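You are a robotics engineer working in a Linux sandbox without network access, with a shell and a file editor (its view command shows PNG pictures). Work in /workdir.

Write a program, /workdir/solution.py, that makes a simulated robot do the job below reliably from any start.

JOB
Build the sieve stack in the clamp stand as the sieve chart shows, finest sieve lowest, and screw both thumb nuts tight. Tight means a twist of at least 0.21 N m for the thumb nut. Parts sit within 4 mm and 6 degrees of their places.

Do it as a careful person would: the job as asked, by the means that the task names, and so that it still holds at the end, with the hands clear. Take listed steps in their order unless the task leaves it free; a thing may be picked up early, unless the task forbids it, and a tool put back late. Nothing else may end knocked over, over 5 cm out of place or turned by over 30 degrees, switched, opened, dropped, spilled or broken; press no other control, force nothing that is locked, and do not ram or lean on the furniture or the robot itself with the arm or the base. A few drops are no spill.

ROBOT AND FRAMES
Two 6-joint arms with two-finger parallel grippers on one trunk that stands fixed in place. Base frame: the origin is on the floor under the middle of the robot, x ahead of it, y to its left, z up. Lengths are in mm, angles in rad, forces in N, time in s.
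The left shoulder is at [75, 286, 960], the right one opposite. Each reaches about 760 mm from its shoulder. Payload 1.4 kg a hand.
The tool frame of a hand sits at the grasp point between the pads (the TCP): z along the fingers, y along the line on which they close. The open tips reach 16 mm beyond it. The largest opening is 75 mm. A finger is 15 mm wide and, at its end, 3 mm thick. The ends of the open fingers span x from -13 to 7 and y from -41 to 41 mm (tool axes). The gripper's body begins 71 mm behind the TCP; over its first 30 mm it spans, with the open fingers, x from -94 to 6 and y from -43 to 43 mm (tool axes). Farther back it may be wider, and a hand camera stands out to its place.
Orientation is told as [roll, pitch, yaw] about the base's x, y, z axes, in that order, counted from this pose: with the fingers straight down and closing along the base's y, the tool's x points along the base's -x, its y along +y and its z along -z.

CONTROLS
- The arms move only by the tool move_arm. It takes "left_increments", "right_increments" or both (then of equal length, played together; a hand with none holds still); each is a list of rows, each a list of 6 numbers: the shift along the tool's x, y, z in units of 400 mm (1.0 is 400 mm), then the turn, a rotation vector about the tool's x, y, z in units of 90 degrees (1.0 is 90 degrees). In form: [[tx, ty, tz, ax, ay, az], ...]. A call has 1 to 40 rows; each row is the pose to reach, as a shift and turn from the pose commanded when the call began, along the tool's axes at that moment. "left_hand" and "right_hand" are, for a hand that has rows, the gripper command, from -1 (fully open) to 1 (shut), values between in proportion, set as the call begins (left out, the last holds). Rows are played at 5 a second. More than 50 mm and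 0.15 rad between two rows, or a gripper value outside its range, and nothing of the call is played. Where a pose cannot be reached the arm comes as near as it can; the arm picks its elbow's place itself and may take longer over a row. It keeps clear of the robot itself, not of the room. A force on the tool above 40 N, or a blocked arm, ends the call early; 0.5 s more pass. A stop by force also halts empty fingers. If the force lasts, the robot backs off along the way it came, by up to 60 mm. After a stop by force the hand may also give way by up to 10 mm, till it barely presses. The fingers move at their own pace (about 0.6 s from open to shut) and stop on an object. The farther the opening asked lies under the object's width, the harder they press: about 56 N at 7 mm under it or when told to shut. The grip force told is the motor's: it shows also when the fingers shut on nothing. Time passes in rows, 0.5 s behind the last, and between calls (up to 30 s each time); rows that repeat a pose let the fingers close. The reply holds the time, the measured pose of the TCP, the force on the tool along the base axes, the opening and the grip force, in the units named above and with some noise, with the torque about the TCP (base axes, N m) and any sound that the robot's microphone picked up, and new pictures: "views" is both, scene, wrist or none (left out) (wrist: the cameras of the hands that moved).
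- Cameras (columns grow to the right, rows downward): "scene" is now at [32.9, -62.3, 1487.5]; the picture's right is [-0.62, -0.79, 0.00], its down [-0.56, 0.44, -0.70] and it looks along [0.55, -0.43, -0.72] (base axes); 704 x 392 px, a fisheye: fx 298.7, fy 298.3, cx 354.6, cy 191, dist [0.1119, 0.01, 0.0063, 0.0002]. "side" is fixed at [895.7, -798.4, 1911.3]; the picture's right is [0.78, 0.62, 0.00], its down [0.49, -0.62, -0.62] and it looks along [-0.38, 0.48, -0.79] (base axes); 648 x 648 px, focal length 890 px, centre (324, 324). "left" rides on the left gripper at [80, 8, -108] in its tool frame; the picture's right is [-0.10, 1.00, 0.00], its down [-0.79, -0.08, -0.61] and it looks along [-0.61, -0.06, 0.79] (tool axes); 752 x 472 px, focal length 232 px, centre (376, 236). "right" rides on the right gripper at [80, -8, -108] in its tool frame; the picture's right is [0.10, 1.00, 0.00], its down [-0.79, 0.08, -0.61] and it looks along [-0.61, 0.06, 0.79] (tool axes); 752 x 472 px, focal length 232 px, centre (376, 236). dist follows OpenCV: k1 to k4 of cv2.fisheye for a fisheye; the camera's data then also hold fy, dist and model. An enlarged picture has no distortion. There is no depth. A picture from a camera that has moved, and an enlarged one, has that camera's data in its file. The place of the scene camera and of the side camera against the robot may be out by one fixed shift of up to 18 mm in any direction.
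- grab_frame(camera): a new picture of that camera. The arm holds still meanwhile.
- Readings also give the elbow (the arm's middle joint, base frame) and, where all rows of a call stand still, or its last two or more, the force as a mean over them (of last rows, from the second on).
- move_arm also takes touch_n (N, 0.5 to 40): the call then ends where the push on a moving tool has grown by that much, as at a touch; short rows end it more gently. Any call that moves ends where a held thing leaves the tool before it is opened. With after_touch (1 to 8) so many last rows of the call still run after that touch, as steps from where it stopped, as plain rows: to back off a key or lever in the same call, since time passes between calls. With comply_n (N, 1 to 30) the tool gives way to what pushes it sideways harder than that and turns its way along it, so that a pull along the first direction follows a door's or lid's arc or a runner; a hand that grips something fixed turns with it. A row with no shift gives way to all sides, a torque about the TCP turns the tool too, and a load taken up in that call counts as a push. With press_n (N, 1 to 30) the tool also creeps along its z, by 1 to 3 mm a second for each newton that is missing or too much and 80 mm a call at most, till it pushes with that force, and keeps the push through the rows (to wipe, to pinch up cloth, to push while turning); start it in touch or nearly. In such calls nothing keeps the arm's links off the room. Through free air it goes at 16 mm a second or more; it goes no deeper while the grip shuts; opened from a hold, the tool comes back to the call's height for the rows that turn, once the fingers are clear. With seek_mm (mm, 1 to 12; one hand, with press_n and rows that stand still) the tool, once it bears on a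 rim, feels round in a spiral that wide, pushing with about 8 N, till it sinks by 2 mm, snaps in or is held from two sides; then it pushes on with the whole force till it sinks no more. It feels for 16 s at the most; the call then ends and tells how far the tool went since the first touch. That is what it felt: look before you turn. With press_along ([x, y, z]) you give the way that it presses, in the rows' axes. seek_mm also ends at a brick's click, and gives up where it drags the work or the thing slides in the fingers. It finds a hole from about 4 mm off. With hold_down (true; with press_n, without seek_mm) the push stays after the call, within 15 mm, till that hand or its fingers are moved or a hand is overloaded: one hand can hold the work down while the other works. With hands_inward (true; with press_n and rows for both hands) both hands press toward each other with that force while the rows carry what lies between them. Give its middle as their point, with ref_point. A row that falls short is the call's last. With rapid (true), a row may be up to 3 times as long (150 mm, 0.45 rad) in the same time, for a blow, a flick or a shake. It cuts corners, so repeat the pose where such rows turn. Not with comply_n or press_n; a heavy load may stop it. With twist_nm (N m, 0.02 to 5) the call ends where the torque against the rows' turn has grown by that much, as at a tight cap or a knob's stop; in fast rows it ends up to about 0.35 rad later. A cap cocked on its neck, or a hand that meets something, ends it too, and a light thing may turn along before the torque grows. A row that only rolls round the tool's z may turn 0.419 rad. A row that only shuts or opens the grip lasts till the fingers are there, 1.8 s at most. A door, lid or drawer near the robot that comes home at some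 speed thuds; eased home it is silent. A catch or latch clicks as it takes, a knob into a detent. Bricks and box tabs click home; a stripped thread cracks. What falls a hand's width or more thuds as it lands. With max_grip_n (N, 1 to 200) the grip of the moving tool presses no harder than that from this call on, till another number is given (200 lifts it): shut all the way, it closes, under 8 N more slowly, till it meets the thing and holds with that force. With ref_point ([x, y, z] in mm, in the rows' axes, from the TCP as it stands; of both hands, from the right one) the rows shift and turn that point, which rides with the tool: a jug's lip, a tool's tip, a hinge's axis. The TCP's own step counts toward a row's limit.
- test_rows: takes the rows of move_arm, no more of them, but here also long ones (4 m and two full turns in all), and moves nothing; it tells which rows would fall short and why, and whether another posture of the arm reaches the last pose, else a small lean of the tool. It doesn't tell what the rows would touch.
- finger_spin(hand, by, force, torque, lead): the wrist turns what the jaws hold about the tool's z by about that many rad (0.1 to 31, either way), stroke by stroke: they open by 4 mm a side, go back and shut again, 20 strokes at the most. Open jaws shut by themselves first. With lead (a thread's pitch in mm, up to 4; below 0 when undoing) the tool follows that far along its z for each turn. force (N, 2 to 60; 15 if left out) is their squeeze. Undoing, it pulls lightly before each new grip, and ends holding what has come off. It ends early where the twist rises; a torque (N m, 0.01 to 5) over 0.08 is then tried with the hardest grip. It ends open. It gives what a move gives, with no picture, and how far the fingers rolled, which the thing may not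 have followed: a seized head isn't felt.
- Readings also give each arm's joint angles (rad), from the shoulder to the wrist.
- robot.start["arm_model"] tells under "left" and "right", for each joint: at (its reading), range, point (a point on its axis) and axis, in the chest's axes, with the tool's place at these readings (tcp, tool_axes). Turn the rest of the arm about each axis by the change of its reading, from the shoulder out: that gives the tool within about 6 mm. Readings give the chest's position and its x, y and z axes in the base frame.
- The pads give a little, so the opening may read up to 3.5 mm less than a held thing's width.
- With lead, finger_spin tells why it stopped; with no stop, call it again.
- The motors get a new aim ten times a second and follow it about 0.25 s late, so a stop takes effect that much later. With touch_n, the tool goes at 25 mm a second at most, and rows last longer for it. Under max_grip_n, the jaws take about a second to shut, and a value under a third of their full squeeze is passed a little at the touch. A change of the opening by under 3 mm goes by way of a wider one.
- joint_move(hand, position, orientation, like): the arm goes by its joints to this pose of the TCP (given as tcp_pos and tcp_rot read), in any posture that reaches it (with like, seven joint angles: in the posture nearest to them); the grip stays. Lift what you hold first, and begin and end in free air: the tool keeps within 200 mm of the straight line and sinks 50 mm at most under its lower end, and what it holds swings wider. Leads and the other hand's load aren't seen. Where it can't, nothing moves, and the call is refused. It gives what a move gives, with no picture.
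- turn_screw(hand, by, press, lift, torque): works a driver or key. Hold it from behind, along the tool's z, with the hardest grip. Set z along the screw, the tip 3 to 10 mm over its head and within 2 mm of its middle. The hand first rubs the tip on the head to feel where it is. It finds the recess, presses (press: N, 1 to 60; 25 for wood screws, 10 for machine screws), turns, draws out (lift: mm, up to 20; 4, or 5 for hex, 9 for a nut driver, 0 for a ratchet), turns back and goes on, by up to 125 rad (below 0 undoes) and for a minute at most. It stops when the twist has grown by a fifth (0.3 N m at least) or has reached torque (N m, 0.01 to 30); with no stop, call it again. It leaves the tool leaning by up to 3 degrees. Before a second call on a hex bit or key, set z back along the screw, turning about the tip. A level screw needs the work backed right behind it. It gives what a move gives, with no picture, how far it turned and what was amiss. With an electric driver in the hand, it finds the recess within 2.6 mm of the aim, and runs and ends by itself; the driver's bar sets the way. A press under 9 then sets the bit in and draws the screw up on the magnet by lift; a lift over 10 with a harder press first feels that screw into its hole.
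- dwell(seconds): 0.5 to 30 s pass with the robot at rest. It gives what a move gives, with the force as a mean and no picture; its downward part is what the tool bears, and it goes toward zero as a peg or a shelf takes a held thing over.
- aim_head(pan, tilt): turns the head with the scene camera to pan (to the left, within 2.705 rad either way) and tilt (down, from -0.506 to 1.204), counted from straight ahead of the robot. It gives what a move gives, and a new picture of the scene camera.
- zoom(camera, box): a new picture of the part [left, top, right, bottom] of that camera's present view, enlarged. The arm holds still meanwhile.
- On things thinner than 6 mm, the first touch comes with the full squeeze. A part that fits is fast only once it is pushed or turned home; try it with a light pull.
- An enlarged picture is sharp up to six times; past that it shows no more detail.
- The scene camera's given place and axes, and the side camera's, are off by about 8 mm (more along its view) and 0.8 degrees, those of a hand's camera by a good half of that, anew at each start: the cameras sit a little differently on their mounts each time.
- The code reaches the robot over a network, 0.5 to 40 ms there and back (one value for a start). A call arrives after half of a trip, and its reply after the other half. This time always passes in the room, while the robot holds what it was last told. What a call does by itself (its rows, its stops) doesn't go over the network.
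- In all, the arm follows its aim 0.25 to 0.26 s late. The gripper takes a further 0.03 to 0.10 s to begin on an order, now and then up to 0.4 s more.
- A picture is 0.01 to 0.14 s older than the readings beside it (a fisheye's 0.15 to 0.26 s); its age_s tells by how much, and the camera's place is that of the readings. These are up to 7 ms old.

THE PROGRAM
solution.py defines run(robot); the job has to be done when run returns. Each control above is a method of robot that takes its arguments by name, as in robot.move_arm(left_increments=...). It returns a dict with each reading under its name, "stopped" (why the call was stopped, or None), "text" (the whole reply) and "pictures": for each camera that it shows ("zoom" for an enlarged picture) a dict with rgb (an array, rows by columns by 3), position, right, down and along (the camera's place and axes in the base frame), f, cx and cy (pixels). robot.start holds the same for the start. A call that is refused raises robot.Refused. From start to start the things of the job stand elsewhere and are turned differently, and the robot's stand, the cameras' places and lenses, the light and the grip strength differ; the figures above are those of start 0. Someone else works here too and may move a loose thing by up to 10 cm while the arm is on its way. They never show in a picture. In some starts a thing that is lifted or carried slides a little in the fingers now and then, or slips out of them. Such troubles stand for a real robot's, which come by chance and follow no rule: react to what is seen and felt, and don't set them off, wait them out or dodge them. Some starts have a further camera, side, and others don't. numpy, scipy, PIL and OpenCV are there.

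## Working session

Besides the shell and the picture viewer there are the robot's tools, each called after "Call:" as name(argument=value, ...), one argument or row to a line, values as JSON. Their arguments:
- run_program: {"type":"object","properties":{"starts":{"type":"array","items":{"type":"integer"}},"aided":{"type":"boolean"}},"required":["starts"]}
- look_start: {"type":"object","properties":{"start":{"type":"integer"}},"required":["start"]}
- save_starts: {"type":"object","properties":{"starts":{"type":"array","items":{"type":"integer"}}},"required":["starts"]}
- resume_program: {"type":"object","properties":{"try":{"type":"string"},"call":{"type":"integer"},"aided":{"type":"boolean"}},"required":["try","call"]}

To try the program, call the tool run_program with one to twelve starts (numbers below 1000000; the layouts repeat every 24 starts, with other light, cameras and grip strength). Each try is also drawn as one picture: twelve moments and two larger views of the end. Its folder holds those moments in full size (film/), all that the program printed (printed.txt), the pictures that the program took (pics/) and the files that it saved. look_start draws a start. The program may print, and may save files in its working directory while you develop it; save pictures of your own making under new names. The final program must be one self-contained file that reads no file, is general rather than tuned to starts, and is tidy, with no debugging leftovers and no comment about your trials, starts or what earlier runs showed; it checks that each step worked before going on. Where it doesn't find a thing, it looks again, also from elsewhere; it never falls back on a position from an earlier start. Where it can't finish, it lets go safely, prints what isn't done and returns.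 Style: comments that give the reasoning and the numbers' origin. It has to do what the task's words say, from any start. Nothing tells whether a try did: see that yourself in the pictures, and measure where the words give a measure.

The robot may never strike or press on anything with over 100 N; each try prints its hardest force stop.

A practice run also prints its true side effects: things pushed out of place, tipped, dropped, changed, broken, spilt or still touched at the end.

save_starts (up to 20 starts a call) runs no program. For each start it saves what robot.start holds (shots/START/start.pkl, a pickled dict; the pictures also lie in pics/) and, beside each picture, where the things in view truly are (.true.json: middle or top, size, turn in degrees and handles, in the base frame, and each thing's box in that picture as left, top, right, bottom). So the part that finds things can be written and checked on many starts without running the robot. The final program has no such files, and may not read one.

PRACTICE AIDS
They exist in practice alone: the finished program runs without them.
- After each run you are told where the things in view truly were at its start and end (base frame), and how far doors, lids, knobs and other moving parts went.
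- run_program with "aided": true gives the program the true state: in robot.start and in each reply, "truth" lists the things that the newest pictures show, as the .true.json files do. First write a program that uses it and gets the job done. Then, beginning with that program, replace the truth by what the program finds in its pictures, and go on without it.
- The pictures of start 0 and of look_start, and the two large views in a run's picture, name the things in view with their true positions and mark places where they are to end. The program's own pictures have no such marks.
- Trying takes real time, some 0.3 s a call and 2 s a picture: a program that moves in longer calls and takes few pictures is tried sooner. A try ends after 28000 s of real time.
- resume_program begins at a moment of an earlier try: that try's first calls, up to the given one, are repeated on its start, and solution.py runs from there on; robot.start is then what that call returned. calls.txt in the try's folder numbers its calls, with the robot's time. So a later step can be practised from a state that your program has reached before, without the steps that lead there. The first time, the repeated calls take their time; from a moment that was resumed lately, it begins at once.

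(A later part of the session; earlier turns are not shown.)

Call:
run_program(
  starts=[173,179,181,183,185,188,191,234,228,217,219,224],
  aided=true,
)

```text
start 173: the program ran to its end; ended at 2212 s after 1109 calls; force stops 0; side effects: none; picture: runs/045_start173/film.png
truly, at the start (base frame, mm): sieve pan middle [473.0, 147.0, 790.0], turned -14.0 degrees; test sieve middle [323.0, 139.0, 790.0], turned 2.0 degrees; test sieve middle [420.0, -257.0, 790.0], turned -109.0 degrees; test sieve middle [408.0, 237.0, 790.0], turned 23.0 degrees; test sieve middle [348.0, 46.0, 790.0], turned -70.0 degrees; test sieve middle [470.0, -136.0, 790.0], turned -92.0 degrees; test sieve middle [310.0, 231.0, 790.0], turned -132.0 degrees; sieve lid middle [321.0, -207.0, 786.0], turned 28.0 degrees; clamp bar middle [315.0, -78.0, 781.0], turned -90.0 degrees; spacer sleeve middle [481.0, 254.0, 783.0], turned 93.0 degrees; spacer sleeve middle [326.0, -282.0, 783.0], turned 143.0 degrees; thumb nut middle [369.0, -112.0, 782.0], turned -101.0 degrees; thumb nut middle [393.0, -187.0, 782.0], turned 72.0 degrees; clamp stand middle [465.0, 10.0, 898.0], turned -90.0 degrees; sieve chart middle [584.0, -85.0, 803.0], turned -92.0 degrees
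truly, at the end (base frame, mm): sieve pan middle [461.0, 4.0, 804.0], turned -16.0 degrees; test sieve middle [461.0, 3.0, 828.0], turned 18.0 degrees; test sieve middle [460.0, 3.0, 852.0], turned -120.0 degrees; test sieve middle [460.0, 3.0, 875.0], turned 14.0 degrees; test sieve middle [460.0, 3.0, 899.0], turned -45.0 degrees; test sieve middle [460.0, 3.0, 923.0], turned -122.0 degrees; test sieve middle [460.0, 3.0, 947.0], turned -132.0 degrees; sieve lid middle [460.0, 3.0, 967.0], turned 12.0 degrees; clamp bar middle [462.0, 5.0, 984.0], turned -102.0 degrees; spacer sleeve middle [450.0, -52.0, 998.0], turned 47.0 degrees; spacer sleeve middle [474.0, 61.0, 998.0], turned -147.0 degrees; thumb nut middle [474.0, 61.0, 1013.0], turned -26.0 degrees; thumb nut middle [450.0, -53.0, 1014.0], turned 74.0 degrees
truly, parts that move: low spot switch turns from -18 (shut) to 18 (open) degrees: 18 at the start, 18 to 18 on the way, 18 at the end; light bar switch turns from -18 (shut) to 18 (open) degrees: 18 at the start, 18 to 18 on the way, 18 at the end; high spot switch turns from -18 (shut) to 18 (open) degrees: 18 at the start, 18 to 18 on the way, 18 at the end
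A nut is tight at 0.66 N m.
A nut is tight at 0.69 N m.
left 0
calls 1109 t 2212.0 wall 5067 {'move_arm': (721, 3584), 'aim_head': (4, 8), 'zoom': (384, 402)}

start 179: the program ran to its end; ended at 2353 s after 1270 calls; force stops 0; side effects: none; picture: runs/045_start179/film.png
truly, at the start (base frame, mm): sieve pan middle [470.0, 90.0, 790.0], turned 114.0 degrees; test sieve middle [385.0, 97.0, 790.0], turned -99.0 degrees; test sieve middle [521.0, -321.0, 790.0], turned -77.0 degrees; test sieve middle [541.0, 180.0, 790.0], turned -85.0 degrees; test sieve middle [421.0, -18.0, 790.0], turned -93.0 degrees; test sieve middle [520.0, -177.0, 790.0], turned -90.0 degrees; test sieve middle [459.0, 196.0, 790.0], turned 169.0 degrees; sieve lid middle [385.0, -268.0, 786.0], turned -91.0 degrees; clamp bar middle [361.0, -144.0, 781.0], turned -90.0 degrees; spacer sleeve middle [317.0, 133.0, 783.0], turned 116.0 degrees; spacer sleeve middle [409.0, -342.0, 783.0], turned -50.0 degrees; thumb nut middle [424.0, -205.0, 782.0], turned -111.0 degrees; thumb nut middle [450.0, -266.0, 782.0], turned 76.0 degrees; clamp stand middle [515.0, -40.0, 898.0], turned -90.0 degrees; sieve chart middle [638.0, -151.0, 803.0], turned -92.0 degrees
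truly, at the end (base frame, mm): sieve pan middle [514.0, -41.0, 804.0], turned 129.0 degrees; test sieve middle [514.0, -41.0, 828.0], turned -80.0 degrees; test sieve middle [514.0, -40.0, 852.0], turned -72.0 degrees; test sieve middle [514.0, -40.0, 875.0], turned -87.0 degrees; test sieve middle [513.0, -39.0, 899.0], turned -131.0 degrees; test sieve middle [512.0, -39.0, 923.0], turned -109.0 degrees; test sieve middle [512.0, -39.0, 947.0], turned 166.0 degrees; sieve lid middle [512.0, -39.0, 967.0], turned -80.0 degrees; clamp bar middle [513.0, -40.0, 984.0], turned 84.0 degrees; spacer sleeve middle [519.0, 17.0, 998.0], turned 112.0 degrees; spacer sleeve middle [507.0, -98.0, 999.0], turned -24.0 degrees; thumb nut middle [518.0, 17.0, 1013.0], turned -4.0 degrees; thumb nut middle [508.0, -98.0, 1014.0], turned -116.0 degrees
truly, parts that move: low spot switch turns from -18 (shut) to 18 (open) degrees: 18 at the start, 18 to 18 on the way, 18 at the end; high spot switch turns from -18 (shut) to 18 (open) degrees: 18 at the start, 18 to 18 on the way, 18 at the end; light bar switch turns from -18 (shut) to 18 (open) degrees: 18 at the start, 18 to 18 on the way, 18 at the end
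522 Could not fit the nut: the right hand has lost its hold.
A nut is tight at 0.71 N m.
A nut is tight at 0.63 N m.
left 0
calls 1270 t 2352.7 wall 5019 {'move_arm': (829, 3513), 'aim_head': (5, 11), 'zoom': (435, 427), 'dwell': (1, 1)}

start 181: the program ran to its end; ended at 2106 s after 1095 calls; force stops 0; side effects: none; picture: runs/045_start181/film.png
truly, at the start (base frame, mm): sieve pan middle [493.0, 47.0, 790.0], turned -96.0 degrees; test sieve middle [405.0, 48.0, 790.0], turned -87.0 degrees; test sieve middle [476.0, -316.0, 790.0], turned -86.0 degrees; test sieve middle [475.0, 136.0, 790.0], turned -98.0 degrees; test sieve middle [328.0, -40.0, 790.0], turned -101.0 degrees; test sieve middle [446.0, -221.0, 790.0], turned -79.0 degrees; test sieve middle [347.0, 140.0, 790.0], turned -92.0 degrees; sieve lid middle [409.0, -451.0, 786.0], turned 53.0 degrees; clamp bar middle [311.0, -196.0, 781.0], turned -94.0 degrees; spacer sleeve middle [370.0, -115.0, 783.0], turned 1.0 degrees; spacer sleeve middle [406.0, -358.0, 783.0], turned 84.0 degrees; thumb nut middle [340.0, -332.0, 782.0], turned 86.0 degrees; thumb nut middle [317.0, -386.0, 782.0], turned -33.0 degrees; clamp stand middle [465.0, -90.0, 898.0], turned -90.0 degrees; sieve chart middle [593.0, -179.0, 803.0], turned -91.0 degrees
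truly, at the end (base frame, mm): sieve pan middle [463.0, -90.0, 804.0], turned -92.0 degrees; test sieve middle [463.0, -89.0, 828.0], turned -61.0 degrees; test sieve middle [463.0, -89.0, 852.0], turned -80.0 degrees; test sieve middle [464.0, -90.0, 875.0], turned -86.0 degrees; test sieve middle [464.0, -90.0, 899.0], turned -136.0 degrees; test sieve middle [464.0, -90.0, 923.0], turned -83.0 degrees; test sieve middle [463.0, -90.0, 947.0], turned -84.0 degrees; sieve lid middle [464.0, -89.0, 967.0], turned 109.0 degrees; clamp bar middle [464.0, -89.0, 984.0], turned 86.0 degrees; spacer sleeve middle [467.0, -32.0, 998.0], turned -1.0 degrees; spacer sleeve middle [460.0, -147.0, 999.0], turned 110.0 degrees; thumb nut middle [467.0, -32.0, 1013.0], turned -158.0 degrees; thumb nut middle [461.0, -148.0, 1014.0], turned 9.0 degrees
truly, parts that move: low spot switch turns from -18 (shut) to 18 (open) degrees: 18 at the start, 18 to 18 on the way, 18 at the end; light bar switch turns from -18 (shut) to 18 (open) degrees: 18 at the start, 18 to 18 on the way, 18 at the end
251 Could not fit the lid: the lid is not where it was seen before.
A nut is tight at 0.68 N m.
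A nut is tight at 0.53 N m.
left 0
calls 1095 t 2106.3 wall 4616 {'move_arm': (721, 3234), 'aim_head': (5, 12), 'zoom': (369, 392)}

start 183: the program ran to its end; ended at 2101 s after 1106 calls; force stops 0; side effects: none; picture: runs/045_start183/film.png
truly, at the start (base frame, mm): sieve pan middle [540.0, 145.0, 790.0], turned -114.0 degrees; test sieve middle [426.0, 145.0, 790.0], turned 0.0 degrees; test sieve middle [560.0, -215.0, 790.0], turned -7.0 degrees; test sieve middle [568.0, 228.0, 790.0], turned -91.0 degrees; test sieve middle [419.0, 63.0, 790.0], turned -101.0 degrees; test sieve middle [572.0, -120.0, 790.0], turned -94.0 degrees; test sieve middle [443.0, 224.0, 790.0], turned -101.0 degrees; sieve lid middle [466.0, -335.0, 786.0], turned -59.0 degrees; clamp bar middle [441.0, -111.0, 781.0], turned -95.0 degrees; spacer sleeve middle [514.0, -99.0, 783.0], turned -95.0 degrees; spacer sleeve middle [385.0, -242.0, 783.0], turned -114.0 degrees; thumb nut middle [461.0, -238.0, 782.0], turned -156.0 degrees; thumb nut middle [541.0, -351.0, 782.0], turned -84.0 degrees
truly, at the end (base frame, mm): sieve pan middle [566.0, 11.0, 804.0], turned -103.0 degrees; test sieve middle [566.0, 11.0, 828.0], turned 17.0 degrees; test sieve middle [565.0, 11.0, 852.0], turned -10.0 degrees; test sieve middle [565.0, 11.0, 875.0], turned -89.0 degrees; test sieve middle [565.0, 11.0, 899.0], turned -75.0 degrees; test sieve middle [565.0, 11.0, 923.0], turned -99.0 degrees; test sieve middle [565.0, 10.0, 947.0], turned -106.0 degrees; sieve lid middle [564.0, 10.0, 967.0], turned -29.0 degrees; clamp bar middle [566.0, 11.0, 984.0], turned -92.0 degrees; spacer sleeve middle [568.0, 69.0, 998.0], turned -81.0 degrees; spacer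 sleeve middle [566.0, -47.0, 998.0], turned -95.0 degrees; thumb nut middle [568.0, 69.0, 1013.0], turned -40.0 degrees; thumb nut middle [565.0, -47.0, 1014.0], turned -51.0 degrees
truly, parts that move: low spot switch turns from -18 (shut) to 18 (open) degrees: 18 at the start, 18 to 18 on the way, 18 at the end; light bar switch turns from -18 (shut) to 18 (open) degrees: 18 at the start, 18 to 18 on the way, 18 at the end; high spot switch turns from -18 (shut) to 18 (open) degrees: 18 at the start, 18 to 18 on the way, 18 at the end
524 Could not fit the nut: the right hand has lost its hold.
A nut is tight at 0.52 N m.
A nut is tight at 0.56 N m.
left 0
calls 1106 t 2100.8 wall 4797 {'move_arm': (717, 3408), 'aim_head': (5, 10), 'zoom': (383, 410), 'dwell': (1, 1)}

start 185: the program ran to its end; ended at 1498 s after 1061 calls; force stops 0; side effects: none; picture: runs/045_start185/film.png
truly, at the start (base frame, mm): sieve pan middle [576.0, 152.0, 790.0], turned -94.0 degrees; test sieve middle [445.0, 141.0, 790.0], turned -100.0 degrees; test sieve middle [574.0, -192.0, 790.0], turned -87.0 degrees; test sieve middle [556.0, 240.0, 790.0], turned -86.0 degrees; test sieve middle [415.0, 19.0, 790.0], turned 156.0 degrees; test sieve middle [433.0, -94.0, 790.0], turned 111.0 degrees; test sieve middle [461.0, 238.0, 790.0], turned -53.0 degrees; sieve lid middle [438.0, -217.0, 786.0], turned -78.0 degrees; clamp bar middle [506.0, -154.0, 781.0], turned -93.0 degrees; spacer sleeve middle [513.0, 162.0, 783.0], turned -54.0 degrees; spacer sleeve middle [527.0, -263.0, 783.0], turned 160.0 degrees; thumb nut middle [537.0, -315.0, 782.0], turned 100.0 degrees; thumb nut middle [477.0, -313.0, 782.0], turned -114.0 degrees; clamp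 stand middle [565.0, 10.0, 898.0], turned -90.0 degrees
truly, at the end (base frame, mm): sieve pan middle [566.0, 9.0, 804.0], turned -84.0 degrees; test sieve middle [565.0, 9.0, 828.0], turned -84.0 degrees; test sieve middle [565.0, 10.0, 852.0], turned -92.0 degrees; test sieve middle [565.0, 10.0, 876.0], turned -87.0 degrees; test sieve middle [566.0, 10.0, 900.0], turned -178.0 degrees; test sieve middle [566.0, 10.0, 924.0], turned 98.0 degrees; test sieve middle [565.0, 11.0, 948.0], turned -60.0 degrees; sieve lid middle [565.0, 10.0, 968.0], turned -62.0 degrees; clamp bar middle [593.0, -152.0, 781.0], turned 111.0 degrees; spacer sleeve middle [513.0, 162.0, 783.0], turned -54.0 degrees; spacer sleeve middle [527.0, -263.0, 783.0], turned 160.0 degrees; thumb nut middle [537.0, -315.0, 782.0], turned 100.0 degrees; thumb nut middle [477.0, -313.0, 782.0], turned -114.0 degrees
truly, parts that move: low spot switch turns from -18 (shut) to 18 (open) degrees: 18 at the start, 18 to 18 on the way, 18 at the end; light bar switch turns from -18 (shut) to 18 (open) degrees: 18 at the start, 18 to 18 on the way, 18 at the end
170 Could not fit the 1 mm sieve: the 1 mm sieve is not where it was seen before.
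439 Could not fit the bar: the bar does not come to rest over its seat.
523 Could not fit the bar: the bar does not come to rest over its seat.
680 Could not fit the bar: the bar stops 44 mm from its seat.
829 Could not fit the bar: the bar stops 44 mm from its seat.
916 Could not fit the bar: the bar does not come to rest over its seat.
970 Could not fit the bar: the right hand has lost its hold.
992 Could not fit the bar: the right arm has no free way.
1014 Could not fit the bar: the right arm has no free way.
1036 Could not fit the bar: the right arm has no free way.
1059 Could not fit the bar: the left arm has no free way.
left 11
calls 1061 t 1497.9 wall 2560 {'move_arm': (623, 1060), 'aim_head': (11, 31), 'zoom': (426, 477), 'dwell': (1, 1)}

start 188: the program ran to its end; ended at 953 s after 505 calls; force stops 0; side effects: none; picture: runs/045_start188/film.png
truly, at the start (base frame, mm): sieve pan middle [558.0, 101.0, 790.0], turned 160.0 degrees; test sieve middle [456.0, 116.0, 790.0], turned -152.0 degrees; test sieve middle [448.0, -260.0, 790.0], turned -101.0 degrees; test sieve middle [559.0, 205.0, 790.0], turned -129.0 degrees; test sieve middle [391.0, 19.0, 790.0], turned -111.0 degrees; test sieve middle [506.0, -173.0, 790.0], turned -99.0 degrees; test sieve middle [364.0, 168.0, 790.0], turned 17.0 degrees; sieve lid middle [405.0, -353.0, 786.0], turned 122.0 degrees; clamp bar middle [360.0, -136.0, 781.0], turned -89.0 degrees; spacer sleeve middle [367.0, 97.0, 783.0], turned -2.0 degrees; spacer sleeve middle [407.0, -83.0, 783.0], turned -128.0 degrees; thumb nut middle [410.0, -191.0, 782.0], turned -39.0 degrees; thumb nut middle [551.0, -362.0, 782.0], turned 82.0 degrees; clamp stand middle [515.0, -40.0, 898.0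], turned -90.0 degrees; sieve chart middle [631.0, -166.0, 803.0], turned -91.0 degrees
truly, at the end (base frame, mm): sieve pan middle [514.0, -40.0, 804.0], turned 176.0 degrees; test sieve middle [514.0, -40.0, 828.0], turned -135.0 degrees; test sieve middle [514.0, -40.0, 852.0], turned -98.0 degrees; test sieve middle [514.0, -40.0, 876.0], turned -126.0 degrees; test sieve middle [514.0, -40.0, 900.0], turned -83.0 degrees; test sieve middle [514.0, -40.0, 924.0], turned -111.0 degrees; test sieve middle [514.0, -40.0, 948.0], turned 25.0 degrees; sieve lid middle [514.0, -40.0, 968.0], turned 157.0 degrees; clamp bar middle [615.0, 89.0, 781.0], turned 81.0 degrees; spacer sleeve middle [367.0, 97.0, 783.0], turned -2.0 degrees; spacer sleeve middle [407.0, -83.0, 783.0], turned -128.0 degrees; thumb nut middle [410.0, -191.0, 782.0], turned -39.0 degrees; thumb nut middle [551.0, -362.0, 782.0], turned 82.0 degrees
truly, parts that move: low spot switch turns from -18 (shut) to 18 (open) degrees: 18 at the start, 18 to 18 on the way, 18 at the end; light bar switch turns from -18 (shut) to 18 (open) degrees: 18 at the start, 18 to 18 on the way, 18 at the end
305 Could not fit the bar: the left hand has lost its hold.
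326 Could not fit the bar: the right arm has no free way.
348 Could not fit the bar: the right arm has no free way.
370 Could not fit the bar: the right arm has no free way.
392 Could not fit the bar: the right arm has no free way.
414 Could not fit the bar: the right arm has no free way.
436 Could not fit the bar: the right arm has no free way.
458 Could not fit the bar: the right arm has no free way.
480 Could not fit the bar: the right arm has no free way.
502 Could not fit the bar: the right arm has no free way.
left 11
calls 505 t 953.2 wall 1731 {'move_arm': (255, 505), 'aim_head': (10, 19), 'zoom': (239, 305), 'dwell': (1, 1)}

start 191: the program ran to its end; ended at 2366 s after 1339 calls; force stops 0; side effects: none; picture: runs/045_start191/film.png
truly, at the start (base frame, mm): sieve pan middle [523.0, 151.0, 790.0], turned -154.0 degrees; test sieve middle [393.0, 152.0, 790.0], turned 76.0 degrees; test sieve middle [460.0, -321.0, 790.0], turned 162.0 degrees; test sieve middle [565.0, 253.0, 790.0], turned 52.0 degrees; test sieve middle [396.0, 68.0, 790.0], turned -99.0 degrees; test sieve middle [514.0, -122.0, 790.0], turned -89.0 degrees; test sieve middle [386.0, 238.0, 790.0], turned -94.0 degrees; sieve lid middle [339.0, -239.0, 786.0], turned -149.0 degrees; clamp bar middle [371.0, -72.0, 781.0], turned -96.0 degrees; spacer sleeve middle [459.0, 230.0, 783.0], turned 89.0 degrees; spacer sleeve middle [436.0, -47.0, 783.0], turned 46.0 degrees; thumb nut middle [419.0, -223.0, 782.0], turned -107.0 degrees; thumb nut middle [473.0, -230.0, 782.0], turned 24.0 degrees; clamp stand middle [515.0, 10.0, 898.0], turned -90.0 degrees
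truly, at the end (base frame, mm): sieve pan middle [512.0, 10.0, 804.0], turned -153.0 degrees; test sieve middle [512.0, 10.0, 828.0], turned 83.0 degrees; test sieve middle [512.0, 10.0, 852.0], turned 173.0 degrees; test sieve middle [511.0, 10.0, 875.0], turned 44.0 degrees; test sieve middle [512.0, 10.0, 899.0], turned -85.0 degrees; test sieve middle [513.0, 10.0, 923.0], turned -107.0 degrees; test sieve middle [512.0, 9.0, 947.0], turned -108.0 degrees; sieve lid middle [512.0, 9.0, 967.0], turned -154.0 degrees; clamp bar middle [511.0, 11.0, 984.0], turned -95.0 degrees; spacer sleeve middle [516.0, 68.0, 998.0], turned 65.0 degrees; spacer sleeve middle [506.0, -47.0, 998.0], turned 30.0 degrees; thumb nut middle [516.0, 68.0, 1013.0], turned 38.0 degrees; thumb nut middle [507.0, -47.0, 1014.0], turned 41.0 degrees
truly, parts that move: low spot switch turns from -18 (shut) to 18 (open) degrees: 18 at the start, 18 to 18 on the way, 18 at the end; light bar switch turns from -18 (shut) to 18 (open) degrees: 18 at the start, 18 to 18 on the way, 18 at the end
121 Could not fit the 0.125 mm sieve: the 0.125 mm sieve stops 7 mm from its seat.
305 Could not fit the 2 mm sieve: the 2 mm sieve is not where it was seen before.
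501 Could not fit the bar: the bar does not come to rest over its seat.
A nut is tight at 0.51 N m.
A nut is tight at 0.77 N m.
left 0
calls 1339 t 2366.1 wall 4868 {'move_arm': (874, 3322), 'aim_head': (7, 14), 'zoom': (458, 488)}

start 234: the program ran to its end; ended at 2079 s after 1100 calls; force stops 0; side effects: none; picture: runs/045_start234/film.png
truly, at the start (base frame, mm): sieve pan middle [562.0, 47.0, 790.0], turned -84.0 degrees; test sieve middle [435.0, 47.0, 790.0], turned -99.0 degrees; test sieve middle [575.0, -328.0, 790.0], turned -91.0 degrees; test sieve middle [569.0, 129.0, 790.0], turned -87.0 degrees; test sieve middle [431.0, -70.0, 790.0], turned -121.0 degrees; test sieve middle [566.0, -240.0, 790.0], turned -99.0 degrees; test sieve middle [415.0, 127.0, 790.0], turned -89.0 degrees; sieve lid middle [451.0, -424.0, 786.0], turned 93.0 degrees; clamp bar middle [440.0, -226.0, 781.0], turned 176.0 degrees; spacer sleeve middle [502.0, -350.0, 783.0], turned -127.0 degrees; spacer sleeve middle [502.0, -113.0, 783.0], turned 83.0 degrees; thumb nut middle [403.0, -344.0, 782.0], turned 81.0 degrees; thumb nut middle [497.0, 37.0, 782.0], turned 92.0 degrees; clamp stand middle [565.0, -90.0, 898.0], turned -90.0 degrees; sieve chart middle [682.0, -198.0, 803.0], turned -91.0 degrees
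truly, at the end (base frame, mm): sieve pan middle [564.0, -90.0, 804.0], turned -106.0 degrees; test sieve middle [564.0, -89.0, 828.0], turned -132.0 degrees; test sieve middle [564.0, -89.0, 852.0], turned -84.0 degrees; test sieve middle [563.0, -89.0, 875.0], turned -82.0 degrees; test sieve middle [563.0, -90.0, 899.0], turned -151.0 degrees; test sieve middle [563.0, -90.0, 923.0], turned -102.0 degrees; test sieve middle [563.0, -91.0, 947.0], turned -122.0 degrees; sieve lid middle [564.0, -91.0, 967.0], turned 133.0 degrees; clamp bar middle [564.0, -90.0, 984.0], turned 88.0 degrees; spacer sleeve middle [562.0, -148.0, 998.0], turned -104.0 degrees; spacer sleeve middle [566.0, -32.0, 998.0], turned 100.0 degrees; thumb nut middle [563.0, -148.0, 1014.0], turned 104.0 degrees; thumb nut middle [566.0, -32.0, 1013.0], turned 141.0 degrees
truly, parts that move: low spot switch turns from -18 (shut) to 18 (open) degrees: 18 at the start, 18 to 18 on the way, 18 at the end; light bar switch turns from -18 (shut) to 18 (open) degrees: 18 at the start, 18 to 18 on the way, 18 at the end
A nut is tight at 0.48 N m.
A nut is tight at 0.52 N m.
left 0
calls 1100 t 2079.1 wall 4594 {'move_arm': (717, 3234), 'aim_head': (4, 9), 'zoom': (379, 386)}

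start 228: the program ran to its end; ended at 2152 s after 1174 calls; force stops 0; side effects: none; picture: runs/045_start228/film.png
truly, at the start (base frame, mm): sieve pan middle [612.0, 142.0, 790.0], turned 13.0 degrees; test sieve middle [434.0, 155.0, 790.0], turned 7.0 degrees; test sieve middle [620.0, -215.0, 790.0], turned -90.0 degrees; test sieve middle [613.0, 230.0, 790.0], turned -71.0 degrees; test sieve middle [482.0, 56.0, 790.0], turned -77.0 degrees; test sieve middle [612.0, -139.0, 790.0], turned -95.0 degrees; test sieve middle [523.0, 216.0, 790.0], turned -6.0 degrees; sieve lid middle [489.0, -216.0, 786.0], turned -81.0 degrees; clamp bar middle [501.0, -71.0, 781.0], turned -58.0 degrees; spacer sleeve middle [416.0, -137.0, 783.0], turned 138.0 degrees; spacer sleeve middle [540.0, 133.0, 783.0], turned -2.0 degrees; thumb nut middle [557.0, -237.0, 782.0], turned -125.0 degrees; thumb nut middle [542.0, -318.0, 782.0], turned -118.0 degrees; clamp stand middle [615.0, 10.0, 898.0], turned -90.0 degrees
truly, at the end (base frame, mm): sieve pan middle [615.0, 11.0, 804.0], turned 19.0 degrees; test sieve middle [614.0, 11.0, 828.0], turned 19.0 degrees; test sieve middle [614.0, 11.0, 852.0], turned -90.0 degrees; test sieve middle [613.0, 11.0, 875.0], turned -72.0 degrees; test sieve middle [614.0, 11.0, 899.0], turned -58.0 degrees; test sieve middle [613.0, 12.0, 923.0], turned -101.0 degrees; test sieve middle [613.0, 12.0, 947.0], turned -17.0 degrees; sieve lid middle [613.0, 12.0, 967.0], turned -55.0 degrees; clamp bar middle [614.0, 11.0, 984.0], turned 88.0 degrees; spacer sleeve middle [612.0, -47.0, 998.0], turned 132.0 degrees; spacer sleeve middle [617.0, 69.0, 997.0], turned -11.0 degrees; thumb nut middle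 [617.0, 69.0, 1013.0], turned -67.0 degrees; thumb nut middle [612.0, -47.0, 1014.0], turned -92.0 degrees
truly, parts that move: low spot switch turns from -18 (shut) to 18 (open) degrees: 18 at the start, 18 to 18 on the way, 18 at the end; light bar switch turns from -18 (shut) to 18 (open) degrees: 18 at the start, 18 to 18 on the way, 18 at the end
A nut is tight at 0.64 N m.
A nut is tight at 0.57 N m.
left 0
calls 1174 t 2152.2 wall 4638 {'move_arm': (784, 3258), 'aim_head': (4, 8), 'zoom': (386, 398)}

start 217: the program ran to its end; ended at 2101 s after 1089 calls; force stops 0; side effects: none; picture: runs/045_start217/film.png
truly, at the start (base frame, mm): sieve pan middle [481.0, 47.0, 790.0], turned 166.0 degrees; test sieve middle [371.0, 44.0, 790.0], turned -99.0 degrees; test sieve middle [491.0, -449.0, 790.0], turned 13.0 degrees; test sieve middle [473.0, 148.0, 790.0], turned -100.0 degrees; test sieve middle [372.0, -36.0, 790.0], turned -94.0 degrees; test sieve middle [503.0, -340.0, 790.0], turned 129.0 degrees; test sieve middle [367.0, 131.0, 790.0], turned -73.0 degrees; sieve lid middle [384.0, -302.0, 786.0], turned 134.0 degrees; clamp bar middle [362.0, -163.0, 781.0], turned -90.0 degrees; spacer sleeve middle [448.0, -73.0, 783.0], turned -90.0 degrees; spacer sleeve middle [430.0, -121.0, 783.0], turned -134.0 degrees; thumb nut middle [362.0, -393.0, 782.0], turned 28.0 degrees; thumb nut middle [412.0, -173.0, 782.0], turned 162.0 degrees; clamp stand middle [515.0, -90.0, 898.0], turned -90.0 degrees; sieve chart middle [640.0, -215.0, 803.0], turned -90.0 degrees
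truly, at the end (base frame, mm): sieve pan middle [509.0, -90.0, 804.0], turned 160.0 degrees; test sieve middle [509.0, -90.0, 828.0], turned -143.0 degrees; test sieve middle [508.0, -90.0, 852.0], turned 32.0 degrees; test sieve middle [508.0, -91.0, 875.0], turned -92.0 degrees; test sieve middle [509.0, -90.0, 899.0], turned -130.0 degrees; test sieve middle [509.0, -90.0, 923.0], turned 139.0 degrees; test sieve middle [509.0, -90.0, 947.0], turned -115.0 degrees; sieve lid middle [509.0, -91.0, 967.0], turned 153.0 degrees; clamp bar middle [509.0, -90.0, 984.0], turned 84.0 degrees; spacer sleeve middle [515.0, -32.0, 998.0], turned -86.0 degrees; spacer sleeve middle [503.0, -148.0, 998.0], turned -142.0 degrees; thumb nut middle [504.0, -148.0, 1014.0], turned 58.0 degrees; thumb nut middle [515.0, -32.0, 1013.0], turned -118.0 degrees
truly, parts that move: low spot switch turns from -18 (shut) to 18 (open) degrees: 18 at the start, 18 to 18 on the way, 18 at the end; high spot switch turns from -18 (shut) to 18 (open) degrees: 18 at the start, 18 to 18 on the way, 18 at the end; light bar switch turns from -18 (shut) to 18 (open) degrees: 18 at the start, 18 to 18 on the way, 18 at the end
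A nut is tight at 0.85 N m.
A nut is tight at 0.79 N m.
left 0
calls 1089 t 2101.3 wall 4600 {'move_arm': (712, 3240), 'aim_head': (4, 8), 'zoom': (373, 404)}

start 219: the program ran to its end; ended at 2534 s after 1440 calls; force stops 0; side effects: none; picture: runs/045_start219/film.png
truly, at the start (base frame, mm): sieve pan middle [489.0, 188.0, 790.0], turned -10.0 degrees; test sieve middle [383.0, 203.0, 790.0], turned 162.0 degrees; test sieve middle [487.0, -175.0, 790.0], turned -88.0 degrees; test sieve middle [473.0, 277.0, 790.0], turned -176.0 degrees; test sieve middle [335.0, 112.0, 790.0], turned -86.0 degrees; test sieve middle [467.0, -78.0, 790.0], turned -88.0 degrees; test sieve middle [378.0, 295.0, 790.0], turned 129.0 degrees; sieve lid middle [362.0, -254.0, 786.0], turned -122.0 degrees; clamp bar middle [310.0, -65.0, 781.0], turned 93.0 degrees; spacer sleeve middle [378.0, -3.0, 783.0], turned 175.0 degrees; spacer sleeve middle [376.0, 45.0, 783.0], turned 30.0 degrees; thumb nut middle [487.0, -274.0, 782.0], turned 20.0 degrees; thumb nut middle [357.0, -178.0, 782.0], turned 4.0 degrees; clamp stand middle [465.0, 60.0, 898.0], turned -90.0 degrees; sieve chart middle [577.0, -25.0, 803.0], turned -89.0 degrees
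truly, at the end (base frame, mm): sieve pan middle [466.0, 60.0, 804.0], turned -5.0 degrees; test sieve middle [466.0, 60.0, 828.0], turned 170.0 degrees; test sieve middle [466.0, 60.0, 852.0], turned -94.0 degrees; test sieve middle [466.0, 60.0, 875.0], turned 177.0 degrees; test sieve middle [466.0, 60.0, 899.0], turned -62.0 degrees; test sieve middle [465.0, 60.0, 923.0], turned -109.0 degrees; test sieve middle [465.0, 60.0, 947.0], turned 113.0 degrees; sieve lid middle [465.0, 60.0, 967.0], turned -107.0 degrees; clamp bar middle [466.0, 61.0, 984.0], turned 87.0 degrees; spacer sleeve middle [463.0, 3.0, 998.0], turned 178.0 degrees; spacer sleeve middle [469.0, 119.0, 997.0], turned 24.0 degrees; thumb nut middle [464.0, 3.0, 1014.0], turned 50.0 degrees; thumb nut middle [469.0, 119.0, 1013.0], turned 67.0 degrees
truly, parts that move: low spot switch turns from -18 (shut) to 18 (open) degrees: 18 at the start, 18 to 18 on the way, 18 at the end; light bar switch turns from -18 (shut) to 18 (open) degrees: 18 at the start, 18 to 18 on the way, 18 at the end; high spot switch turns from -18 (shut) to 18 (open) degrees: 18 at the start, 18 to 18 on the way, 18 at the end
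378 Could not fit the bar: the bar stops 43 mm from its seat.
498 Could not fit the bar: the bar stops 44 mm from its seat.
622 Could not fit the bar: the bar stops 43 mm from its seat.
A nut is tight at 0.65 N m.
A nut is tight at 0.66 N m.
left 0
calls 1440 t 2534.3 wall 5312 {'move_arm': (914, 3638), 'aim_head': (7, 15), 'zoom': (519, 561)}

start 224: the program ran to its end; ended at 1936 s after 1000 calls; force stops 0; side effects: none; picture: runs/045_start224/film.png
truly, at the start (base frame, mm): sieve pan middle [560.0, 35.0, 790.0], turned -84.0 degrees; test sieve middle [388.0, 47.0, 790.0], turned -97.0 degrees; test sieve middle [398.0, -360.0, 790.0], turned 124.0 degrees; test sieve middle [523.0, 121.0, 790.0], turned 101.0 degrees; test sieve middle [410.0, -36.0, 790.0], turned -98.0 degrees; test sieve middle [508.0, -215.0, 790.0], turned 163.0 degrees; test sieve middle [380.0, 138.0, 790.0], turned -80.0 degrees; sieve lid middle [417.0, -264.0, 786.0], turned -160.0 degrees; clamp bar middle [342.0, -223.0, 781.0], turned -87.0 degrees; spacer sleeve middle [429.0, -140.0, 783.0], turned -123.0 degrees; spacer sleeve middle [459.0, 42.0, 783.0], turned 54.0 degrees; thumb nut middle [531.0, -328.0, 782.0], turned -40.0 degrees; thumb nut middle [490.0, -428.0, 782.0], turned -129.0 degrees; clamp stand middle [515.0, -90.0, 898.0], turned -90.0 degrees; sieve chart middle [634.0, -219.0, 803.0], turned -94.0 degrees
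truly, at the end (base frame, mm): sieve pan middle [515.0, -91.0, 804.0], turned -64.0 degrees; test sieve middle [515.0, -91.0, 828.0], turned -139.0 degrees; test sieve middle [514.0, -91.0, 852.0], turned 139.0 degrees; test sieve middle [514.0, -91.0, 875.0], turned 120.0 degrees; test sieve middle [514.0, -91.0, 899.0], turned -131.0 degrees; test sieve middle [514.0, -90.0, 923.0], turned 157.0 degrees; test sieve middle [514.0, -91.0, 947.0], turned -118.0 degrees; sieve lid middle [515.0, -91.0, 967.0], turned -143.0 degrees; clamp bar middle [514.0, -89.0, 984.0], turned 88.0 degrees; spacer sleeve middle [512.0, -148.0, 998.0], turned -131.0 degrees; spacer sleeve middle [516.0, -32.0, 997.0], turned 39.0 degrees; thumb nut middle [516.0, -32.0, 1013.0], turned 61.0 degrees; thumb nut middle [513.0, -148.0, 1014.0], turned -94.0 degrees
truly, parts that move: low spot switch turns from -18 (shut) to 18 (open) degrees: 18 at the start, 18 to 18 on the way, 18 at the end; light bar switch turns from -18 (shut) to 18 (open) degrees: 18 at the start, 18 to 18 on the way, 18 at the end; high spot switch turns from -18 (shut) to 18 (open) degrees: 18 at the start, 18 to 18 on the way, 18 at the end
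A nut is tight at 0.52 N m.
A nut is tight at 0.67 N m.
left 0
calls 1000 t 1936.4 wall 4335 {'move_arm': (664, 3114), 'aim_head': (4, 12), 'zoom': (332, 357)}
```

```bash
cd /workdir; cat dev/lg.sh; cat dev/harness.py; dev/lg.sh 045_start188 280 328 | cut -c1-220
```

```text
#!/bin/bash
# dev/lg.sh RUN a b [grep]: log lines of calls a..b
awk -v a=$2 -v b=$3 '{n=($1=="!!")?$2:$1; if (n+0>0) c=n+0; if (c>=a && c<=b) print}' /workdir/runs/$1/log.txt | grep -E "${4:-.}" | sed -E 's/ +/ /g; s/ [0-9.]+s$//; s/\[ /[/g' | cut -c1-130
# ---- development harness (never part of the final program) ----
import pickle, io, traceback, time, os
from PIL import Image
np.set_printoptions(precision=1, suppress=True, linewidth=200, legacy='1.25')
G = globals()
_print = print; _log = open('log.txt', 'w')
def print(*a, **k):
    t = str(a[0])
    if t.startswith('Could not'): a = (SPY.n, *a)
    _print(*a, file=_log, flush=True)
    if not t.startswith(('  ', '==')) and ' PICK ' not in t: _print(*a)
SHN = {id(G[k]): k for k in ('SIEVE','LID','BAR','SLEEVE','NUT','STAND','FINGERTIPS')}
class Spy:
    def __init__(s, robot, n=0):
        s.r = robot; s.n = n; s.start = robot.start; s.Refused = robot.Refused; s.truth = robot.start.get('truth'); s.t = 0; s.last = {}; s.cost = {}
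    def __getattr__(s, name):
        def call(**k):
            s.n += 1; t0 = time.time(); r = getattr(s.r, name)(**k); s.cost.setdefault(name, []).append(time.time() - t0)
            if r.get('truth') and r.get('pictures'): s.truth = r['truth']
            s.t = r.get('t', s.t)
            if 'left_tcp_pos' in r: s.last = r
            odd = [x for x in r if 'reach' in x or 'sound' in x or 'heard' in x]
            if r.get('stopped') or odd: print(f'  !! {s.n}', r.get('stopped'), [(x[:40], str(r[x])[:80]) for x in odd])
            return r
        return call
SPY = None; T0 = time.time()
def _draw(view, shape, pose, others, im=None, col=(0,255,255)):
    im = np.ascontiguousarray(view.rgb.astype(np.uint8)).copy() if im is None else im
    P, T, _ = shape.edges(pose, view.eye, others); px, _ = view.outline(pose, P, T)
    for u, v in px[view.shows(px)]: cv2.circle(im, (int(round(u)), int(round(v))), 1, col, -1)
    return im
class _P(pickle.Pickler):
    def persistent_id(s, o):
        if o is SPY: return 'SPY'
        if id(o) in SHN: return SHN[id(o)]
        if isinstance(o, type) and G.get(o.__name__) is o and o.__module__ == Job.__module__: return o.__name__
    def reducer_override(s, o):
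        if not isinstance(o, type) and type(o).__module__ == Job.__module__: return (object.__new__, (type(o),), {k: v for k, v in o.__dict__.items() if k not in ('smooth', 'maps')})
        return NotImplemented
class _U(pickle.Unpickler):
    def persistent_load(s, k): return G[k]
def dump(o, f):
    with open(f, 'wb') as h: _P(h).dump(o)
def load(f): return _U(open(f, 'rb')).load()
_locate = locate; _last = [None, None]; FITS = []
def locate(v, shape, guess, reach, tilt, yaw=0.0, others=()):
    t0 = time.time(); fit = _locate(v, shape, guess, reach, tilt, yaw, others)
    if QUIET: return fit
    nm = SHN.get(id(shape), 'ASM'); extra = ''; drawn = shape
    at = np.zeros(3) if nm not in ('ASM', 'STAND') else Z * np.clip(v.eye[2] - 50 - guess[0][2], 0, 240)
    if nm == 'ASM' and fit.slides is not None:
        drawn = Shape(shape.bodies, shape.step, (), shape.places + fit.slides); extra = f'top {(guess[1] @ drawn.places[min(len(drawn.places) - 1, 11)])[:2]}'
    print(f'  {SPY.n} {nm} r{reach:g} s{fit.support:.2f} d', fit.pose[0] + fit.pose[1] @ at - guess[0] - guess[1] @ at, 'a', turn_vector(fit.pose[1] @ guess[1].T) / DEG, extra, f'{time.time()-t0:.1f}s')
    im = _draw(v, drawn, fit.pose, others, _last[1] if _last[0] == SPY.n else None, (255,0,255) if _last[0] == SPY.n else (0,255,255)); _last[:] = SPY.n, im
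    Image.fromarray(im[::-1, ::-1]).save(f'f{SPY.n:04d}.jpg', quality=80)
    FITS.append(dict(n=SPY.n, sum=int(v.rgb.astype(np.int64).sum()), cam=(v.eye, v.axes, v.f, v.centre), shape=_desc(shape), guess=guess, reach=reach, tilt=tilt, yaw=yaw, others=[(_desc(s), p) for s, p in others], pose=fit.pose, support=fit.support, slides=fit.slides))
    return fit
def _desc(s):
    if id(s) in SHN: return SHN[id(s)]
    if type(s.bodies[0]) is Hull:
        P = s.bodies[1].planes; return ('GRIPPER', 2 * P[np.argmin(P[:, 1]), 3])
    return ('ASM', [(next(k for k in SHN.values() if G[k].bodies[0] is b), at.copy()) for b, at in zip(s.bodies[4:], s.places[4:])])
def tr(names, near):
    C = [t for t in SPY.truth or [] if any(n in t['name'] for n in names)]
    return min(C, key=lambda t: norm(np.array(t['centre']) - near)) if C else None
def wrap_method(cls, name, before=None, after=None):
    f = getattr(cls, name, None)
    if f is None: return
    def g(s, *a, **k):
        if before: before(s, *a, **k)
        r = f(s, *a, **k)
        if after: after(s, r, *a, **k)
        return r
    setattr(cls, name, g)
def _fit_after(job, miss, arm, seat, *a):
    p = compose(arm.pose, arm.hold); nm = arm.held.name.split()[-1]
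    t = tr(['test sieve' if nm == 'sieve' else nm], p[0]); s = tr(['clamp stand'], p[0]); extra = ''
    if t and s:
        T = np.array(t['centre'], float) - t['size'][2] / 2 * Z - np.array([*s['centre'][:2], 775]); extra = f"true {T - (seat[0] - job.stand.pose[0])} tilt {t.get('tilt')} yaw {t['yaw']} stand {s['centre'][:2]} {s['yaw']} {s.get('tilt')}"
    print(f'  {SPY.n} miss', miss, f'lean {lean(p[1])/DEG:.1f} gap {arm.gap}', extra)
wrap_method(Job, 'sight_fit', after=_fit_after)
wrap_method(Job, 'pick', before=lambda j, c, p: print(f'{SPY.n} t={SPY.t:.0f} PICK {p.name}', p.pose[0], f'{c.arm.name} tilt {c.tilt/DEG:.0f} yaw {c.pick_yaw/DEG:.0f}/{c.place_yaw/DEG:.0f} ease {c.ease:.0f}'),
            after=lambda j, r, c, p: print(f'  held gap {c.arm.gap} hold', c.arm.hold[0], 'offset', c.arm.offset, 'skew', turn_vector(c.arm.skew) / DEG))
wrap_method(Job, 'survey', after=lambda j, r, *a, **k: print(f'  {SPY.n}', "survey", len(j.loose), 'of', len(j.to_fit), 'bench', round(j.bench, 1), j.stand.pose[0]))
wrap_method(Arm, 'lower', after=lambda a, r, goal, *x, **k: print(f'  {SPY.n} lowered', a.pose[0] - goal[0], 'cmd', a.aim[0] - a.reading[0]))
MOVES = []
wrap_method(Arm, 'play', after=lambda a, r, aims, *x, **k: MOVES.append((SPY.n, a.name, a.aim, a.reading, a.gap, SPY.last[a.name + '_force'], SPY.last[a.name + '_wrist_torque'], (len(aims), SPY.last[a.name + '_grasp_force']))))
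def checkpoint(job):
    dump(job, f'state{SPY.n:04d}.pkl'); print(f'== checkpoint {SPY.n} t {SPY.t:.0f} wall {time.time() - T0:.0f}')
def tru(p):
    t = tr(['nut'], p); s = tr(['clamp stand'], p)
    return f"nut {t and (t['centre'], t['yaw'])} st {s and (s['centre'][:2], s['yaw'], s.get('tilt'))}".replace('.0', '')
wrap_method(Swing, 'swing_back', after=lambda s, h: print(f'  {SPY.n} h {h:.2f}', s.lack(s.yaws[1]), tru(s.place()[0])))
wrap_method(Swing, 'rehearse', after=lambda s, h: print(f'  {SPY.n} rehearsed', s.arm.name, s.yaws[1:] / DEG, [round(s.friction, 2)]))
wrap_method(Swing, 'firm_stroke', before=lambda s, pin: setattr(s, 'm0', len(MOVES)), after=lambda s, r, pin: print(f'  {SPY.n} firm', pin, r, ' '.join(f'{100 * (m[6][2] - np.mean(s.friction)):.0f}' for m in MOVES[s.m0:]), 'Fz', MOVES[-3][5][2]))
def run(robot):
    global SPY
    SPY = Spy(robot, RESUME[1] if RESUME else 0)
    try:
        main(load(f'/workdir/runs/{RESUME[0]}/state{RESUME[1]:04d}.pkl') if RESUME else None)
    except Exception: print(traceback.format_exc()[-900:])
    dump(FITS, 'fits.pkl'); dump(MOVES, 'moves.pkl'); print('calls', SPY.n, 't', SPY.t, 'wall', round(time.time() - T0), {k: (len(v), round(sum(v))) for k, v in SPY.cost.items()})
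def _tp(part):
    nm = part.name.split()[-1]; t = tr(['test sieve' if nm == 'sieve' else nm], part.pose[0]); return t and (t['centre'], t.get('tilt'))
wrap_method(Job, 'sight_rest', after=lambda j, r, p: print(f'  {SPY.n} REST {p.name}', p.pose[0], f'lean {lean(p.pose[1])/DEG:.0f} az {bearing(p.pose[1][:, 2])/DEG:.0f}', _tp(p)))
wrap_method(Job, 'look_for_fallen', after=lambda j, r, name, looks: print(f'  {SPY.n} FALLEN?', [(p.pose[0], round(lean(p.pose[1])/DEG), round(p.support, 2)) for p in j.loose if p.name == name]))
_plan_turn = plan_turn
def plan_turn(arms, part, *a):
    r = arm, hand, place, axes = _plan_turn(arms, part, *a)
    print(f'  {SPY.n} TURN', arm.name, 'z', hand[1][:, 2] * 10, 'slope', round(np.arcsin(hand[1][2, 1]) / DEG), 'to', place, 'z', axes[:, 2] * 10, 'lean', round(lean(axes @ hand[1].T @ part.pose[1]) / DEG)); return r
QUIET = []; _ff = find_fallen
def find_fallen(tiles, bench, shape, known, others=()):
    QUIET.append(1); t0 = time.time()
    try: fit = _ff(tiles, bench, shape, known, others)
    finally: QUIET.clear()
    print(f'  {SPY.n} ff {len(tiles)} s{fit.support:.2f}', fit.pose and (fit.pose[0], round(lean(fit.pose[1]) / DEG)), f'{time.time()-t0:.1f}s')
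    if len(tiles) == 1: Image.fromarray((_draw(tiles[0], shape, fit.pose, others) if fit.pose else tiles[0].rgb)[::-1, ::-1]).save(f'f{SPY.n:04d}.jpg', quality=80)
    return fit
 280 ASM r20 s0.65 d [-0.8 0.3 -1.4] a [0.5 -0.3 0.1] top [0.1 -0.1]
 280 BAR r5 s0.81 d [1.2 0.6 -0.7] a [0.9 -0.2 -0.1]
 283 ASM r7 s0.72 d [1.4 -1.4 0.4] a [-0.4 0.3 -0. ] top [0. -0.]
 283 BAR r3 s0.74 d [-0.3 -0.2 0.2] a [-0.8 0. -0. ]
 283 miss [-4.4 0.5 8.7] lean 0.5 gap 22.7 true [-6.7 0. 9. ] tilt 0 yaw -180.0 stand [515.0, -40.0] -90.0 0
 285 ASM r7 s0.73 d [0.4 0.1 0.2] a [-0. -0.1 -0. ] top [0. -0.]
 285 BAR r3 s0.77 d [0. 0. 0.] a [-0.1 0. 0. ]
 285 miss [-0.6 0.3 3.4] lean 0.1 gap 22.7 true [-2.7 0. 4. ] tilt 0 yaw -180.0 stand [515.0, -40.0] -90.0 0
 286 lowered [0.2 0.3 1.1] cmd [3. 1.3 4.1]
 287 ASM r7 s0.73 d [-0.1 0. 1.1] a [0.1 -0.1 -0.1] top [-0.1 0. ]
 287 BAR r3 s0.78 d [-0. -0. -0.] a [0. 0. 0.]
 287 miss [0.3 0.5 -0.3] lean 0.3 gap 22.7 true [-1.7 0. 0. ] tilt 1 yaw -180.0 stand [515.0, -40.0] -90.0 0
289 t=450 PICK bar [524. -51.1 992.7] left tilt 82 yaw -0/-90 ease 12
 293 ASM r20 s0.67 d [-0.9 -0.5 0.1] a [0. 0.1 0.2] top [-1. 0.]
 294 BAR r8 s0.75 d [1.1 0.1 0.9] a [0. -0.5 -0. ]
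 296 BAR r7 s0.70 d [1.8 2.6 0.5] a [-0.1 -0.6 0.2]
 298 BAR r5 s0.69 d [-0.5 1.1 0.6] a [-0. -1. -0.]
 301 BAR r5 s0.70 d [0.1 -0. 0.6] a [-0.1 -1. 0. ]
 !! 304 stopped in row 6 (left hand): the held thing left the tool; the commanded pose is now the measured one []
305 Could not fit the bar: the left hand has lost its hold.
 318 ASM r45 s0.64 d [-9.8 4.8 -14.7] a [-1.4 0.2 1.6] top [-1.1 -0. ]
 319 ASM r10 s0.65 d [-0.1 0.4 0. ] a [0. -0.4 -1.8] top [-1.1 -0.1]
 320 ASM r12 s0.63 d [-0.6 -0.1 0.2] a [-0.1 0.4 0.1] top [-1.3 -0.2]
 320 BAR r6 s0.00 d [0. 0. 0.] a [0. 0. 0.]
 320 BAR r6 s0.00 d [0. 0. 0.] a [0. 0. 0.]
 320 BAR r6 s0.00 d [0. 0. 0.] a [0. 0. 0.]
 320 BAR r6 s0.00 d [0. 0. 0.] a [0. 0. 0.]
 320 BAR r6 s0.00 d [0. 0. 0.] a [0. 0. 0.]
 323 ASM r45 s0.69 d [-11.1 23.2 1.4] a [2.8 -2.5 1.2] top [-1.3 -0.3]
 324 ASM r10 s0.69 d [-0.1 -0.2 0.1] a [0. -0. -0.3] top [-1.4 -0.4]
 325 ASM r12 s0.69 d [-0.9 -0.3 -0.1] a [-0. 0.1 -0.4] top [-1.9 -0.3]
 325 BAR r6 s0.18 d [0.6 0.1 -6. ] a [-1.8 -1.8 3.4]
 325 BAR r6 s0.03 d [-0. 3.4 -1. ] a [0. -0.1 1.3]
 325 BAR r6 s0.07 d [-0.3 4.8 -6.2] a [-0.8 2.8 1.9]
 325 BAR r6 s0.04 d [-0. 3.3 -1.1] a [-1.6 0.1 -1. ]
 325 BAR r6 s0.04 d [2.2 5.4 -7.5] a [-1.5 -2.2 -1.5]
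 325 survey 5 of 5 bench 788.6 [523.8 -51.1 788.7]
325 t=513 PICK bar [626.4 78.7 788.6] right tilt 52 yaw 80/-10 ease -20
326 Could not fit the bar: the right arm has no free way.
```

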